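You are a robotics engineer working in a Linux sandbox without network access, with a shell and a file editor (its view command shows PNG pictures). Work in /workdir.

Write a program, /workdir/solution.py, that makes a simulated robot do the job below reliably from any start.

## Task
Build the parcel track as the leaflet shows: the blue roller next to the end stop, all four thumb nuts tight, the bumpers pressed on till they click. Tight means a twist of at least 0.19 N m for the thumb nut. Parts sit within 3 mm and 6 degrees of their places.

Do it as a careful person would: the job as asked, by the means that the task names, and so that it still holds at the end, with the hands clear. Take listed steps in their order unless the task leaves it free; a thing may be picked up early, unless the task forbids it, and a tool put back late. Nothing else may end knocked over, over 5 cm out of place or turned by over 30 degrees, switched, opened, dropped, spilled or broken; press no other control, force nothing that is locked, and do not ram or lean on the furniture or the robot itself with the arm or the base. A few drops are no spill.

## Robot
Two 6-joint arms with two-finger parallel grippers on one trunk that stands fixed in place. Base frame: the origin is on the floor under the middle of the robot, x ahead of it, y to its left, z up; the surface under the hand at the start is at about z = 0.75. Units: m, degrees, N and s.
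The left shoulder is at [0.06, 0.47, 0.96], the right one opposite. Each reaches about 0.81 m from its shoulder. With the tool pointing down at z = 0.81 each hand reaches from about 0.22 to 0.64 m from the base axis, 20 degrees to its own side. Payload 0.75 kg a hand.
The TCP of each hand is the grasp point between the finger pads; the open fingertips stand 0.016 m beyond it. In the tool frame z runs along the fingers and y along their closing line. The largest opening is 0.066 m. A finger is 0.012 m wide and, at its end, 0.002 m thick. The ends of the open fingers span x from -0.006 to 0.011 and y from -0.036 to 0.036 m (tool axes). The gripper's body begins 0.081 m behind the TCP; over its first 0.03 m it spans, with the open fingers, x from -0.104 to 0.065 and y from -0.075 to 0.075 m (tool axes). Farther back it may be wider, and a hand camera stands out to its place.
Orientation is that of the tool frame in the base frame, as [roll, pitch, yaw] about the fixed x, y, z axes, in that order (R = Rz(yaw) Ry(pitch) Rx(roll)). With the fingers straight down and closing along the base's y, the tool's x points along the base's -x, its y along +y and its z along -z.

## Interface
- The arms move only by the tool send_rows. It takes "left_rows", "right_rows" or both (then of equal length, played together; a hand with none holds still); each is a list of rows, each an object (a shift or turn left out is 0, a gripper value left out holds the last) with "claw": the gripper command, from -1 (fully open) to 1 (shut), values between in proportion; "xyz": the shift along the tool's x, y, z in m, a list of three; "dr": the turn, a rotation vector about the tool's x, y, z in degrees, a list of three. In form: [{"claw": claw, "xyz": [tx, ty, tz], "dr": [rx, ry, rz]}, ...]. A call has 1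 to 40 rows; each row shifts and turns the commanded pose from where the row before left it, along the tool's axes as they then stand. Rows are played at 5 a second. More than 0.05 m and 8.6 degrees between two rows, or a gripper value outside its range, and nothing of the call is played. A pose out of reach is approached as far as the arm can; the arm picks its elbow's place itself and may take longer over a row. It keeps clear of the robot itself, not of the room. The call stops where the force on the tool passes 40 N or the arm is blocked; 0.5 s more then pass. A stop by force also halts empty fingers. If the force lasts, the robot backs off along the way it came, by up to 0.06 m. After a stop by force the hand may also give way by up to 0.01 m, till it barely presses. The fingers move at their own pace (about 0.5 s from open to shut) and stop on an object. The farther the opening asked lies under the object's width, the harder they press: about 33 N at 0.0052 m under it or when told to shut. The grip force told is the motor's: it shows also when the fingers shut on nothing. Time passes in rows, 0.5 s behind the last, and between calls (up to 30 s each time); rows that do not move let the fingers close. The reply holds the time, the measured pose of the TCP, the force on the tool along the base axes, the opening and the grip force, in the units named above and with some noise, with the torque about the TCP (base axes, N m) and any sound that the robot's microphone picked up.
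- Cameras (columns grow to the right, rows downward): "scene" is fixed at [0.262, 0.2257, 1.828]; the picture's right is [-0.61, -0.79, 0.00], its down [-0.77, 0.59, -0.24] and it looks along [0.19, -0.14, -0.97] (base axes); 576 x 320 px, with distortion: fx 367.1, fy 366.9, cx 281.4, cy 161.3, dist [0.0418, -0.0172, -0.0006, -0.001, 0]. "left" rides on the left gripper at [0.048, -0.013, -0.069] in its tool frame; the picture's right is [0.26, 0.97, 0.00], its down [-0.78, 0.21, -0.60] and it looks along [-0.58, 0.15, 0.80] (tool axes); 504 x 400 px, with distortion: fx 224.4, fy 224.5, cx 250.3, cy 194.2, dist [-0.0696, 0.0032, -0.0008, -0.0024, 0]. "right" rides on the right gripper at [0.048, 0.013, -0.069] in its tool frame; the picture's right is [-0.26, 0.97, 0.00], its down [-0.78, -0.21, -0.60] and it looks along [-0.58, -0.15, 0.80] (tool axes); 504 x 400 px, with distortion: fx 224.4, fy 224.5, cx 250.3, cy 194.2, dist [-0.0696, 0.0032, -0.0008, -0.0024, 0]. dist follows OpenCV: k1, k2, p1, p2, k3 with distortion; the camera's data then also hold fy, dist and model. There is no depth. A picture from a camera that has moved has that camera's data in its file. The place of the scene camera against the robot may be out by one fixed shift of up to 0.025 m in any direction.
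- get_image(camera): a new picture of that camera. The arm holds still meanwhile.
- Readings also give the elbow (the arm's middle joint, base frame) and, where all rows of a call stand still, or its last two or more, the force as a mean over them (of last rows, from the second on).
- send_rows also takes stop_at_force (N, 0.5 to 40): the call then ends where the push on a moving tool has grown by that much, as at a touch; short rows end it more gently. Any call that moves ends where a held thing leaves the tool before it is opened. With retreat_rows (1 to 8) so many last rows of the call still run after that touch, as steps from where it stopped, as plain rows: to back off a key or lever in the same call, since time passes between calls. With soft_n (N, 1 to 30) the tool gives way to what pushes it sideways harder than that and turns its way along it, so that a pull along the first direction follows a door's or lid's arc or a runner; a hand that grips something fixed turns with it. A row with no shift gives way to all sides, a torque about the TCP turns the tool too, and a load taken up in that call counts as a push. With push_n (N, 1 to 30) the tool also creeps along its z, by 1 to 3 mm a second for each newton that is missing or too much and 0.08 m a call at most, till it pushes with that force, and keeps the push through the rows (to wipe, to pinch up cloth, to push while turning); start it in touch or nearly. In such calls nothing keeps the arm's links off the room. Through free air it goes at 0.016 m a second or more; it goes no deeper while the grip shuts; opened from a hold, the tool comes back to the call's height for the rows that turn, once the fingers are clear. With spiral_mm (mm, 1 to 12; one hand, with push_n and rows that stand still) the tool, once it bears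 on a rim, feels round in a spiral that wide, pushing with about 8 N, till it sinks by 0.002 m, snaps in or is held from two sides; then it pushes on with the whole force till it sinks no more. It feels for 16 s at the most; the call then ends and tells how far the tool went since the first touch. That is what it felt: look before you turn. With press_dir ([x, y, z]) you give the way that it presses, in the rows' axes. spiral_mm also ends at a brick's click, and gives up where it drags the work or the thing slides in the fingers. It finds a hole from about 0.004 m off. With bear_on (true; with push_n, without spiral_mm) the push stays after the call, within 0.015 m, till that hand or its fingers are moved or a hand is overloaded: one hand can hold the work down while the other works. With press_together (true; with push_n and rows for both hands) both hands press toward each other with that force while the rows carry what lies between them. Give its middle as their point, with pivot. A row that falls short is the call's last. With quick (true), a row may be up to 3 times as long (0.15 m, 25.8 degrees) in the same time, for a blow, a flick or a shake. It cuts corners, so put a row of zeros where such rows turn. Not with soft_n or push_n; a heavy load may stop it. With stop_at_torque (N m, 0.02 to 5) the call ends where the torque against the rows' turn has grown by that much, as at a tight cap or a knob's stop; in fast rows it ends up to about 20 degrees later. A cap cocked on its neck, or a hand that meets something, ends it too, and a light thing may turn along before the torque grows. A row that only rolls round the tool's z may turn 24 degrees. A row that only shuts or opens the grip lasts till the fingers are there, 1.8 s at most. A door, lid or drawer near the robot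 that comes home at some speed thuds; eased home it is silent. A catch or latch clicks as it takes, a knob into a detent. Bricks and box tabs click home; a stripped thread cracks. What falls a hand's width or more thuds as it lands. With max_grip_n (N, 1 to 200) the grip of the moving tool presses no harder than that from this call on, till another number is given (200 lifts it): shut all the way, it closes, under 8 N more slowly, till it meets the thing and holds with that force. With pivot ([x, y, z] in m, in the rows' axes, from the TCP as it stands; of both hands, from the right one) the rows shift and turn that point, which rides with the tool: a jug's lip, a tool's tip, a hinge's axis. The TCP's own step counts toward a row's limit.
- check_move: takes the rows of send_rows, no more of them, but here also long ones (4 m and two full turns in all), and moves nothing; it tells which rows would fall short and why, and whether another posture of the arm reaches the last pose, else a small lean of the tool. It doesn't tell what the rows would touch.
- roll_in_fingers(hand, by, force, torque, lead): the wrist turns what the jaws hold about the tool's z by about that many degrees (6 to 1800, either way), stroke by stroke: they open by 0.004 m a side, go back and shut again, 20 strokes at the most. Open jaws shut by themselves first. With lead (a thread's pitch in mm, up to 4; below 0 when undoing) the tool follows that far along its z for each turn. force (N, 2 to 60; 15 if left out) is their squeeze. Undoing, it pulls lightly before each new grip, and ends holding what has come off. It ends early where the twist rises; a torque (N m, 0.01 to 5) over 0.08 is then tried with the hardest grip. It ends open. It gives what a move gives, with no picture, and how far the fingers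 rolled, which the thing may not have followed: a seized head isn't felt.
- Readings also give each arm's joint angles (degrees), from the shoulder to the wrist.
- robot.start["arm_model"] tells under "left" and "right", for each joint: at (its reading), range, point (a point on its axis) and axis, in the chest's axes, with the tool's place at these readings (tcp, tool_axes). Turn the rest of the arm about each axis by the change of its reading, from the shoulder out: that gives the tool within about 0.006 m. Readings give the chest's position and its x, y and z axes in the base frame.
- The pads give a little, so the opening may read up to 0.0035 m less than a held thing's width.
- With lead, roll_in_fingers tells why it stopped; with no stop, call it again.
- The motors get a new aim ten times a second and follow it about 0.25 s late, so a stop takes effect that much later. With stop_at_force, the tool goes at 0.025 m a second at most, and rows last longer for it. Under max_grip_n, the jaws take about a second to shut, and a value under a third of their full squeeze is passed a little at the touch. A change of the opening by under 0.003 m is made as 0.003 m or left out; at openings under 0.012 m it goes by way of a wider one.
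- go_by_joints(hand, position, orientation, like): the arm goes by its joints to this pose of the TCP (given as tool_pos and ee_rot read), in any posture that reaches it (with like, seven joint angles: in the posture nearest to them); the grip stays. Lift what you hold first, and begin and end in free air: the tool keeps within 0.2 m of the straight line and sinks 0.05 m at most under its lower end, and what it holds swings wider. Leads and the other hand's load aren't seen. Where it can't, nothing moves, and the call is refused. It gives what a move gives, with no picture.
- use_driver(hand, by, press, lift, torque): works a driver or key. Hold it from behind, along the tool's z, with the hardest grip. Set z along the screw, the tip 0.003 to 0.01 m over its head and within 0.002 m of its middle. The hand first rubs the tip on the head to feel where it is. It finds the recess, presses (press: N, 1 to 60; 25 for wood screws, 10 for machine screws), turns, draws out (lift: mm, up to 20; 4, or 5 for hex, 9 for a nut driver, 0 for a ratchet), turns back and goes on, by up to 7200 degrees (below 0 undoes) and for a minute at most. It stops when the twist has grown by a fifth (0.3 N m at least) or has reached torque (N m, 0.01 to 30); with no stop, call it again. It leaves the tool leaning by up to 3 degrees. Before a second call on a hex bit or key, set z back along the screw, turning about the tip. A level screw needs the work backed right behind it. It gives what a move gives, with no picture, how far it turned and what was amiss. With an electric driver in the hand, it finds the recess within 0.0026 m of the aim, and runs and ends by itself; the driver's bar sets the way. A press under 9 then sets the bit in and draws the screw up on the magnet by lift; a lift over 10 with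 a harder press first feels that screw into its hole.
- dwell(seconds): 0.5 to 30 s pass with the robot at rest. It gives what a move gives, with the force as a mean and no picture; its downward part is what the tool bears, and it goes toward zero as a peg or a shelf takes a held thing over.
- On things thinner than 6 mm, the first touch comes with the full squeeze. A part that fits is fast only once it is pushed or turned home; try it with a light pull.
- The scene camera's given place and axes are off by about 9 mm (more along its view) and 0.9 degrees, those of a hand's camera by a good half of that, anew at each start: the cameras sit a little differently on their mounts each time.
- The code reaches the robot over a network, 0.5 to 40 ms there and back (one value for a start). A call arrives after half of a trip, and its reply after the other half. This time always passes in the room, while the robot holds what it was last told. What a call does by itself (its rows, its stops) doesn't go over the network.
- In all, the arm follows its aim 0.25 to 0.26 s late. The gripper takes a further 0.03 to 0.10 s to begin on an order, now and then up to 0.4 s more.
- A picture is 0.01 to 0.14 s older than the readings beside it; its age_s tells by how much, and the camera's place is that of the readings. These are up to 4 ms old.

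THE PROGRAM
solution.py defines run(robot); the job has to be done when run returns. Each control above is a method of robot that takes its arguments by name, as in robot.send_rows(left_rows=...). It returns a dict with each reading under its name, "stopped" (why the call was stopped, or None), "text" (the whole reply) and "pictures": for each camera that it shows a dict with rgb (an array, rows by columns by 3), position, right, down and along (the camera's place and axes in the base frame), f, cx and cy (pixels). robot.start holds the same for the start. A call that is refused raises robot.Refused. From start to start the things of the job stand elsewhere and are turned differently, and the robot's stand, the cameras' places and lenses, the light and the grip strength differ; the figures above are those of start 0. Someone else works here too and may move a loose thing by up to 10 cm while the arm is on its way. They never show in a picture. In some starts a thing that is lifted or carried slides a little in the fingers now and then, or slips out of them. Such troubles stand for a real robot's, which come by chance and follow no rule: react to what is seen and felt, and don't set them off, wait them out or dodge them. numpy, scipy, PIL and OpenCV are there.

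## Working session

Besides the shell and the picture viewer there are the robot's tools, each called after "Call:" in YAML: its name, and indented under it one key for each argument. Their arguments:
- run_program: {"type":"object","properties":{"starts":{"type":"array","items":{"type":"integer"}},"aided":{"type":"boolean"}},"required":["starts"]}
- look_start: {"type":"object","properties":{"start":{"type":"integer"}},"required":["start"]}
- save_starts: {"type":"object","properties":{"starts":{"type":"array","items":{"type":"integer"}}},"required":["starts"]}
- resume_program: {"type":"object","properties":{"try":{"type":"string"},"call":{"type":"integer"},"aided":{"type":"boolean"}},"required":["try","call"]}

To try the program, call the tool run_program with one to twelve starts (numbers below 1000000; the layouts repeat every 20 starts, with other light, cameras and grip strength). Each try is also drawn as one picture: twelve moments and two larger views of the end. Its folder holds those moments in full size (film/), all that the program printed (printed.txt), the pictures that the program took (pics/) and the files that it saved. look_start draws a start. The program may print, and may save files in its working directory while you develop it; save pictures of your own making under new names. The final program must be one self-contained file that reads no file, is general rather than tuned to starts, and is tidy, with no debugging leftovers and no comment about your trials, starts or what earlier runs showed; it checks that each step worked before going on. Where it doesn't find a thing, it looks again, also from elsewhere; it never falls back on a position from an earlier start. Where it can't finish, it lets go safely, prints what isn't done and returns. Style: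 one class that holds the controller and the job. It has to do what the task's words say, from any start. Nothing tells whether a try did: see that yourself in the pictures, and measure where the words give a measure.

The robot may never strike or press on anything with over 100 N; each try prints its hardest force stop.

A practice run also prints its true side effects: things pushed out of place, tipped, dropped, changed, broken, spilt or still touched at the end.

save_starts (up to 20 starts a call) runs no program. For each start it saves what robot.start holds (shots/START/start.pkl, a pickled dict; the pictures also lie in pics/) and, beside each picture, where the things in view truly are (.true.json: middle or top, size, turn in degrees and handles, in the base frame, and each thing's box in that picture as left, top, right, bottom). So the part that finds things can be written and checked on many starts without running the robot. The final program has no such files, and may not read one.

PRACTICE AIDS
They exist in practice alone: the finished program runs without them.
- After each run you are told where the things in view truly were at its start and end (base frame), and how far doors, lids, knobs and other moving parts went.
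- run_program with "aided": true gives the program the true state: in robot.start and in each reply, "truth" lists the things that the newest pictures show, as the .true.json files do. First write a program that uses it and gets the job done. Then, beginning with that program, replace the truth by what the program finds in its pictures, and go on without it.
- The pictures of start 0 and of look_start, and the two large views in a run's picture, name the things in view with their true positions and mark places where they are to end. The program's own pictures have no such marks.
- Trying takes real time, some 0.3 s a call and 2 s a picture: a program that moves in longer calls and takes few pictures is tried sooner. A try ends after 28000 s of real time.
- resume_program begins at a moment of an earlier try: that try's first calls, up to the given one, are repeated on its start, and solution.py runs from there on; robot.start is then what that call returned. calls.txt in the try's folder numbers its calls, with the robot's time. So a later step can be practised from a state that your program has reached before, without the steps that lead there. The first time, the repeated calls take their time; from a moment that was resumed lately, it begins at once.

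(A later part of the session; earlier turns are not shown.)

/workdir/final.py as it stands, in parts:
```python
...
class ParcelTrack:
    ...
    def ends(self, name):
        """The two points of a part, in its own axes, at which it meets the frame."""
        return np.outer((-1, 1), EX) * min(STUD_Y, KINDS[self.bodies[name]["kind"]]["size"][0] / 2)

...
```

View /workdir/runs/053_start216/film.png

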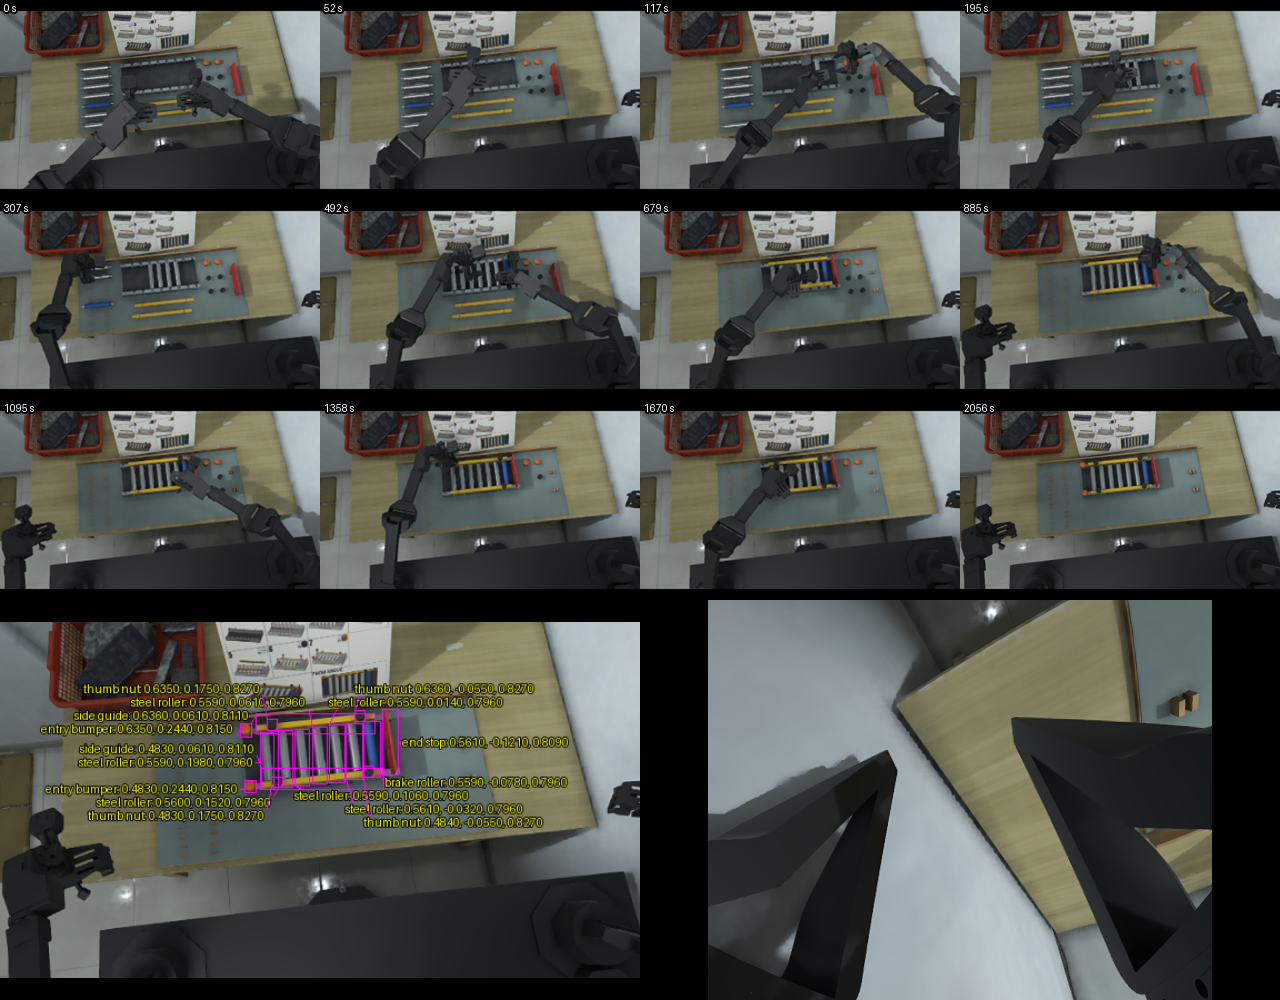

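```bash
cd /workdir && for d in runs/053_start*; do echo "$d scene pics: $(ls $d/pics | grep 'scene.png' | cut -d_ -f1 | tr '\n' ' ') | of $(ls $d/pics | grep -c png) | jumps: $(grep go_by $d/calls.txt | awk '{printf "%s@%s ",$1,$2}') | extra: $(awk 'NF>4' $d/calls.txt | head -3)"; done; ls runs/053_start216/film; python3 - <<'EOF'
import cv2,glob,numpy as np
ims=[]
for d in sorted(glob.glob('/workdir/runs/053_start*')):
    im=cv2.imread(d+'/film.png')[402:600,960:1280]
    im=cv2.resize((255*(im/max(1,np.percentile(im,99))).clip(0,1)**.8).astype(np.uint8),None,fx=1.4,fy=1.4,interpolation=cv2.INTER_CUBIC)
    cv2.putText(im,d[-3:],(400,20),0,.6,(0,255,255),2);ims.append(im)
cv2.imwrite('/workdir/v/ends.png',np.vstack([np.hstack(ims[i:i+3]) for i in range(0,12,3)]))
EOF
```

```text
runs/053_start206 scene pics: 000 015 044  | of 240 | jumps: 1@1.7 2@3.9  | extra: 
runs/053_start207 scene pics: 000 015 046 446  | of 260 | jumps: 1@2.2 2@4.4  | extra: 
runs/053_start208 scene pics: 000 015 044  | of 246 | jumps: 1@2.4 2@4.6  | extra: 
runs/053_start209 scene pics: 000 015 046 818  | of 252 | jumps: 1@1.8 2@4.0  | extra: 
runs/053_start210 scene pics: 000 015 046  | of 233 | jumps: 1@1.9 2@4.2  | extra: 
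runs/053_start211 scene pics: 000 015 046  | of 302 | jumps: 1@2.2 2@4.4  | extra: 
runs/053_start212 scene pics: 000 015 046 835  | of 239 | jumps: 1@2.4 2@4.3  | extra: 
runs/053_start213 scene pics: 000 015 046  | of 346 | jumps: 1@1.9 2@4.1  | extra: 
runs/053_start214 scene pics: 000 015 044  | of 240 | jumps: 1@2.0 2@4.2  | extra: 
runs/053_start215 scene pics: 000 015 046 418 419  | of 337 | jumps: 1@2.2 2@4.4  | extra: 
runs/053_start216 scene pics: 000 015 046  | of 266 | jumps: 1@2.2 2@4.4 726@1593.0  | extra: 
runs/053_start217 scene pics: 000 015 044 489 600 709 728  | of 270 | jumps: 1@1.9 2@4.3  | extra: 
00_0s.png
01_52s.png
02_117s.png
03_195s.png
04_307s.png
05_492s.png
06_679s.png
07_885s.png
08_1095s.png
09_1358s.png
10_1670s.png
11_2056s.png
```

View /workdir/v/ends.png

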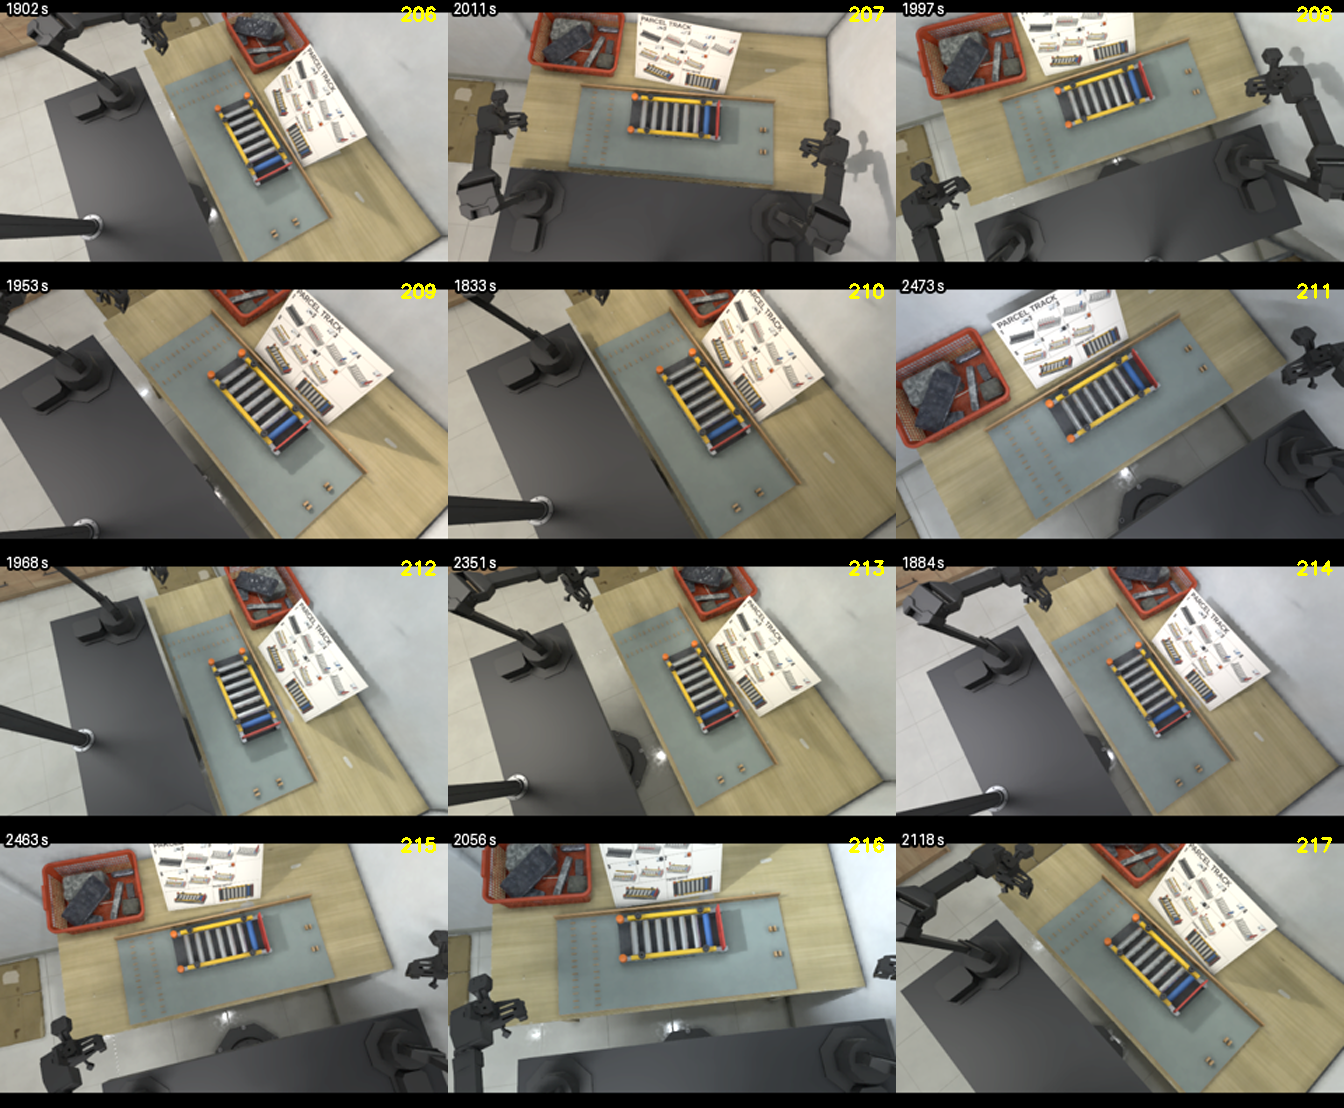

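```bash
cd /workdir && cat > t115.py <<'EOF'
import cv2,glob,numpy as np,sys
def sheet(cases,out):
    rows=[]
    for st,n in cases:
        fs=sorted(glob.glob('runs/053_start%d/pics/*.png'%st),key=lambda f:int(f.split('/')[-1].split('_')[0]))
        fs=[f for f in fs if int(f.split('/')[-1].split('_')[0])<=n][-5:];ims=[]
        for f in fs:
            im=cv2.imread(f);im=(255*(im/np.percentile(im,99)).clip(0,1)**.7).astype(np.uint8)
            if 'scene' not in f: im=cv2.resize(np.ascontiguousarray(im[::-1,::-1]),(328,260),interpolation=cv2.INTER_AREA)
            else: im=cv2.resize(im[:,86:490],(328,260),interpolation=cv2.INTER_AREA)
            cv2.putText(im,'%d %s'%(st,f.split('/')[-1][:-4]),(3,14),0,.5,(0,255,255),1);ims.append(im)
        rows.append(np.hstack(ims))
    cv2.imwrite(out,np.vstack(rows))
sheet([(207,446),(209,818),(212,835),(215,418)],'v/r1.png')
sheet([(217,489),(217,600),(217,709),(217,728)],'v/r2.png')
EOF
python3 t115.py; ls runs/053_start216/pics | grep png | awk -F_ '$1>=660 && $1<=740' | sort -n | tr '\n' ' '; sed -n 700,728p runs/053_start216/calls.txt | tr '\n' ';'
```

```text
664_right.png 666_right.png 668_right.png 675_right.png 680_right.png 683_left.png 689_left.png 691_left.png 698_left.png 702_left.png 707_left.png 710_left.png 713_left.png 716_left.png 719_left.png 722_left.png 726_left.png 729_left.png 732_left.png 735_left.png 738_left.png 700 1539.1 s get_image;701 1545.2 s send_rows;702 1550.9 s send_rows;703 1551.0 s get_image;704 1557.0 s send_rows;705 1562.4 s send_rows;706 1562.4 s get_image;707 1565.3 s send_rows;708 1567.5 s send_rows;709 1567.5 s get_image;710 1568.8 s send_rows;711 1570.4 s send_rows;712 1571.3 s send_rows;713 1572.3 s send_rows;714 1573.2 s send_rows;715 1574.2 s send_rows;716 1575.1 s send_rows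;717 1577.9 s send_rows;718 1577.9 s get_image;719 1579.8 s send_rows;720 1581.2 s send_rows;721 1582.5 s send_rows;722 1583.7 s send_rows;723 1585.7 s send_rows;724 1585.7 s get_image;725 1592.2 s send_rows;726 1593.0 s go_by_joints;727 1600.0 s send_rows;728 1600.0 s get_image;
```

View /workdir/v/r1.png

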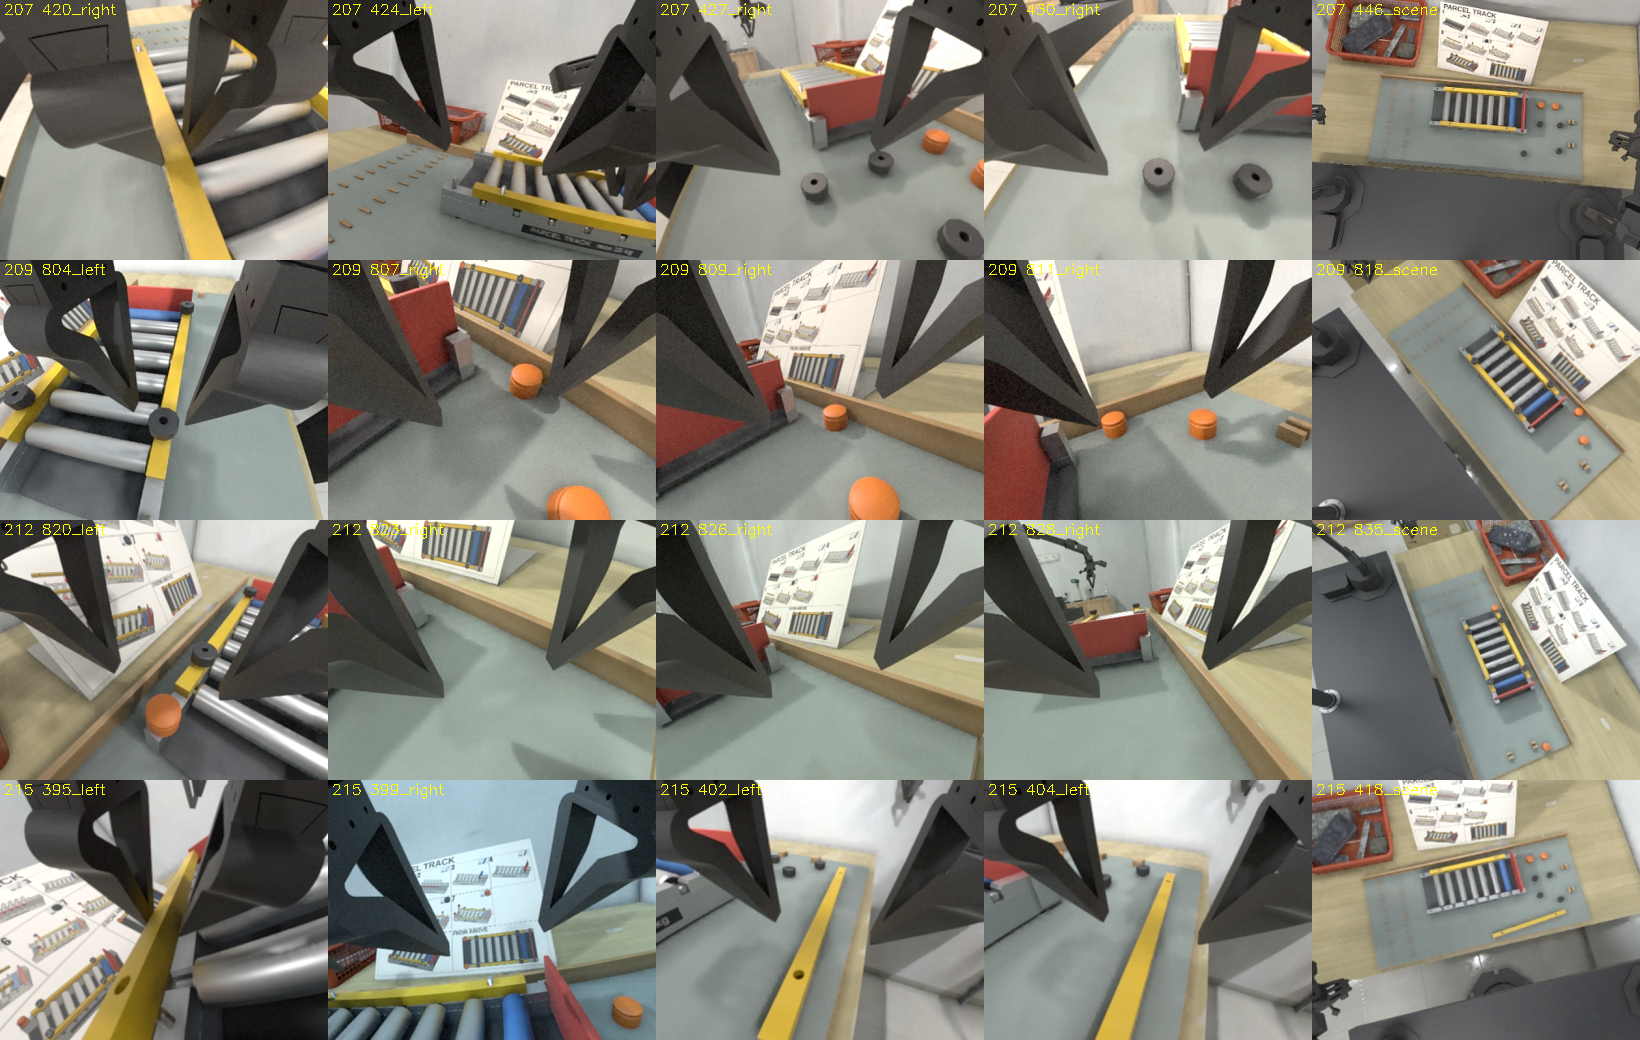

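View /workdir/v/r2.png

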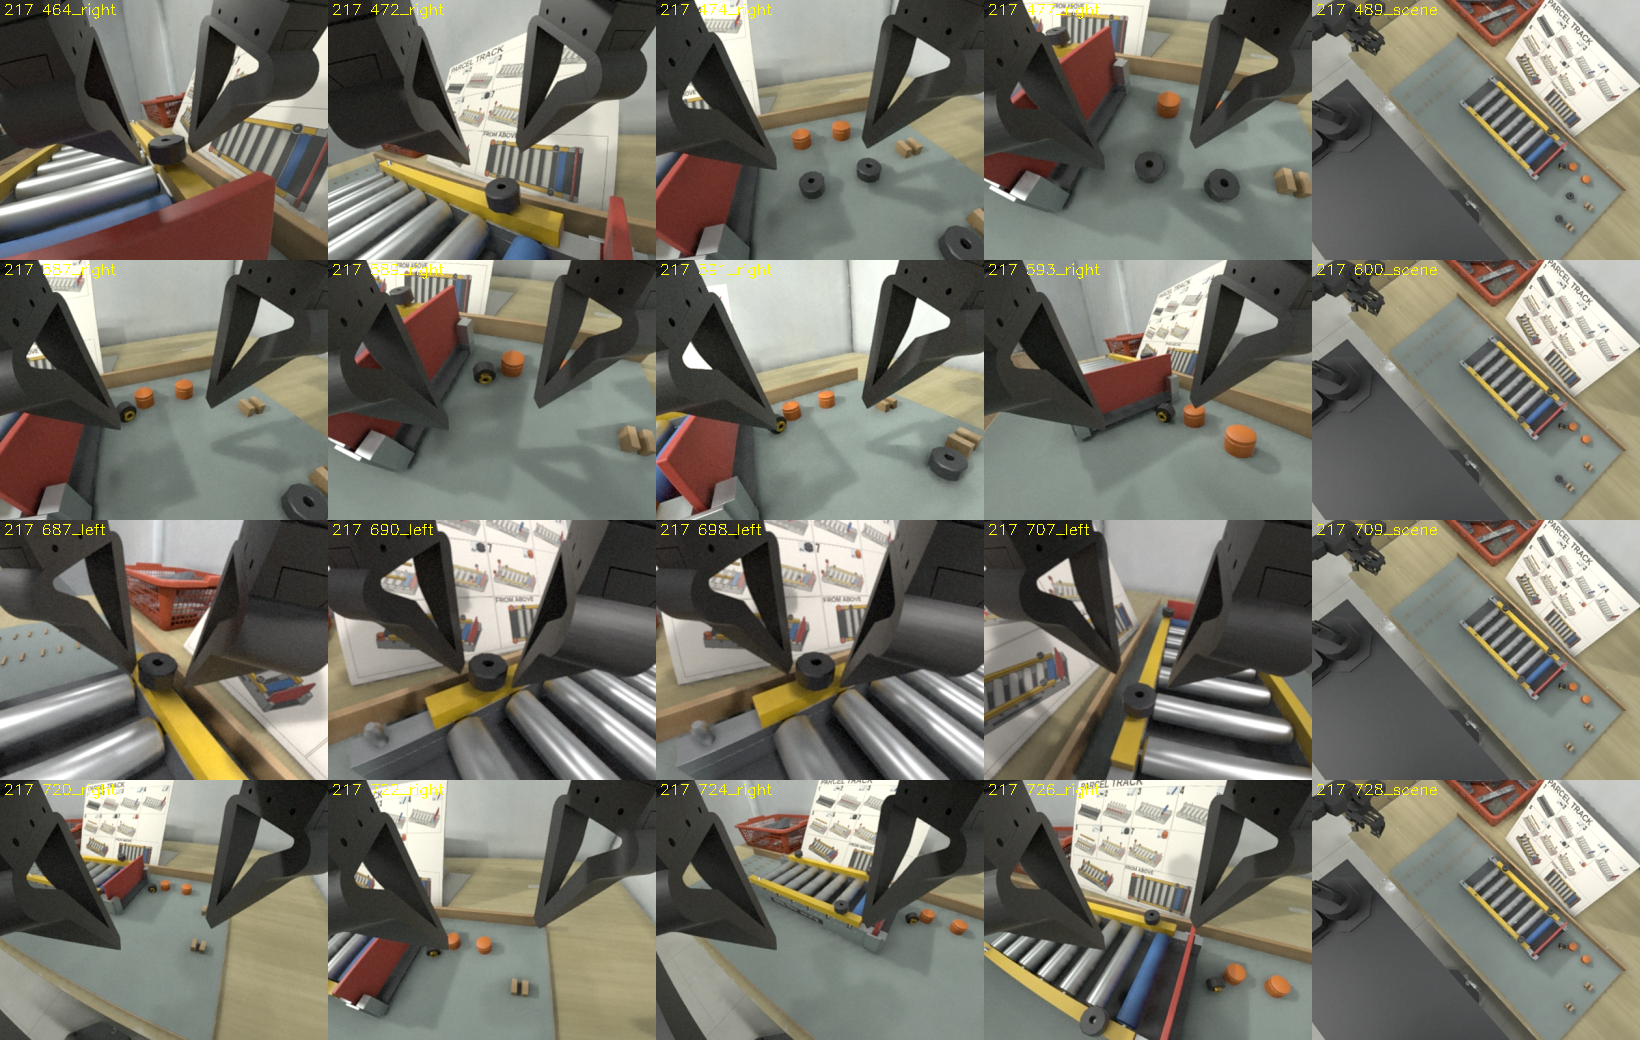

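```bash
cd /workdir && cat > t116.py <<'EOF'
import glob,cv2,numpy as np
def load(st):
    d='runs/053_start%d'%st
    calls=[l.split() for l in open(d+'/calls.txt')]
    pics=sorted([f for f in glob.glob(d+'/pics/*.png') if '/000_' not in f],key=lambda f:int(f.split('/')[-1].split('_')[0]))
    gi=[int(c[0]) for c in calls if c[3]=='get_image'];assert len(gi)==len(pics),(len(gi),len(pics))
    return calls,dict(zip(gi,pics))
for st,a,b in ((207,430,446),(215,404,418),(217,477,489)):
    calls,m=load(st);inv={int(f.split('/')[-1].split('_')[0]):c for c,f in m.items()}
    print(st,[('%.1f'%(float(calls[i][1])-float(calls[i-1][1]))) for i in range(inv[a],inv[b])])
calls,m=load(216);sel=[c for c in m if 690<=c<=728];ims=[]
print([(c,m[c].split('/')[-1]) for c in sel])
for c in sel[-8:]:
    im=cv2.imread(m[c]);im=(255*(im/np.percentile(im,99)).clip(0,1)**.7).astype(np.uint8)
    im=cv2.resize(np.ascontiguousarray(im[::-1,::-1]),(378,300),interpolation=cv2.INTER_AREA);cv2.putText(im,'call %d'%c,(3,14),0,.5,(0,255,255),1);ims.append(im)
while len(ims)%4: ims.append(ims[0]*0)
cv2.imwrite('v/r3.png',np.vstack([np.hstack(ims[i:i+4]) for i in range(0,len(ims),4)]))
EOF
python3 t116.py; grep -nE "open\(|pickle|truth|import |^class |^def run" solution.py; grep -niE "#.*(trial|start [0-9]|earlier run|debug)" solution.py; head -8 solution.py
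```

```text
207 ['2.2', '0.9', '0.9', '1.9', '0.9', '1.0', '1.3', '1.3', '2.0', '0.9', '1.1', '0.9', '1.3', '2.2', '6.8', '0.0']
215 ['1.6', '1.0', '0.9', '1.0', '0.9', '0.9', '1.0', '1.1', '2.1', '7.9', '0.9', '1.1', '0.1']
217 ['1.9', '1.8', '1.3', '1.3', '2.0', '0.9', '1.3', '1.0', '1.3', '2.2', '5.2', '0.0']
[(694, '753_left.png'), (697, '756_left.png'), (700, '759_left.png'), (703, '762_left.png'), (706, '765_left.png'), (709, '768_left.png'), (718, '777_left.png'), (724, '784_left.png'), (728, '788_right.png')]
7:import itertools
9:import cv2
10:import numpy as np
11:from scipy.linalg import block_diag
12:from scipy.spatial import ConvexHull
13:from scipy.spatial.transform import Rotation
734:class ParcelTrack:
2199:def run(robot):
"""Builds the parcel track in the leaflet's order: steel rollers, blue roller, end stop, side guides, nuts, bumpers.

The parts and the frame are found in the cameras' pictures and followed there while they are handled. Each step is
checked by sight, feel or sound, and is tried anew after a fresh look round if it has not worked. Units: m, N, s.
"""

import itertools
```

View /workdir/v/r3.png

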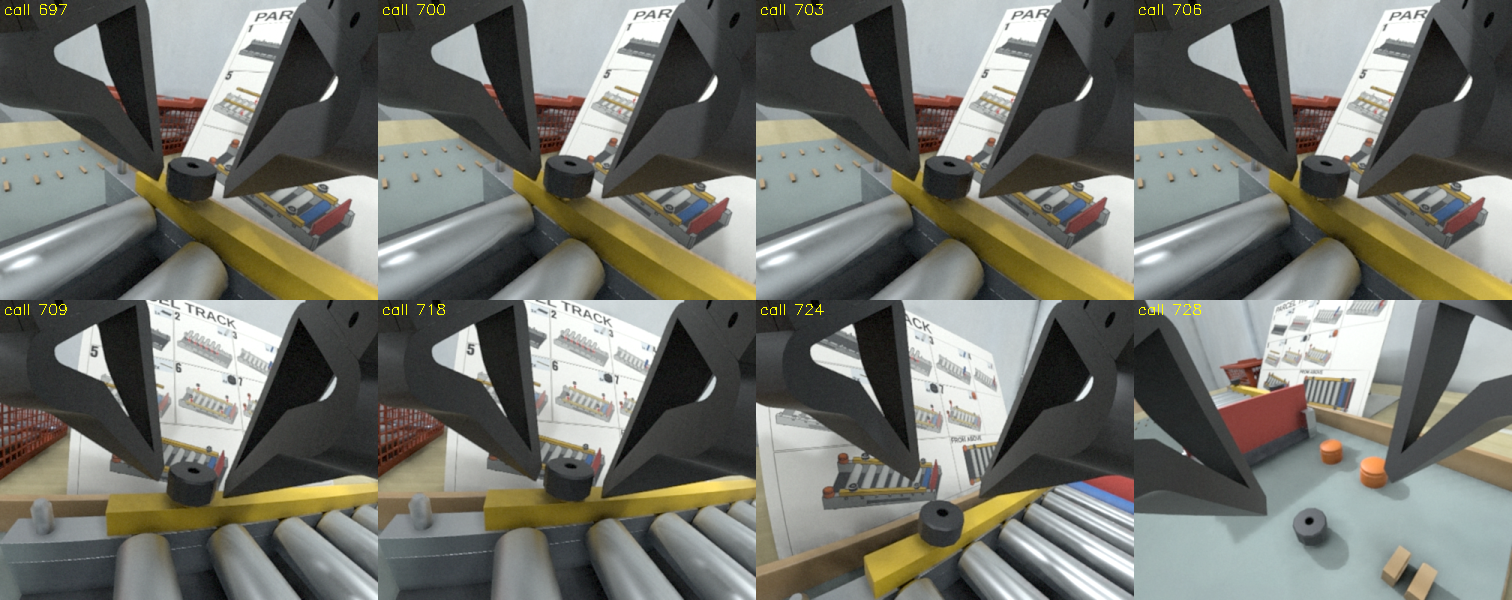

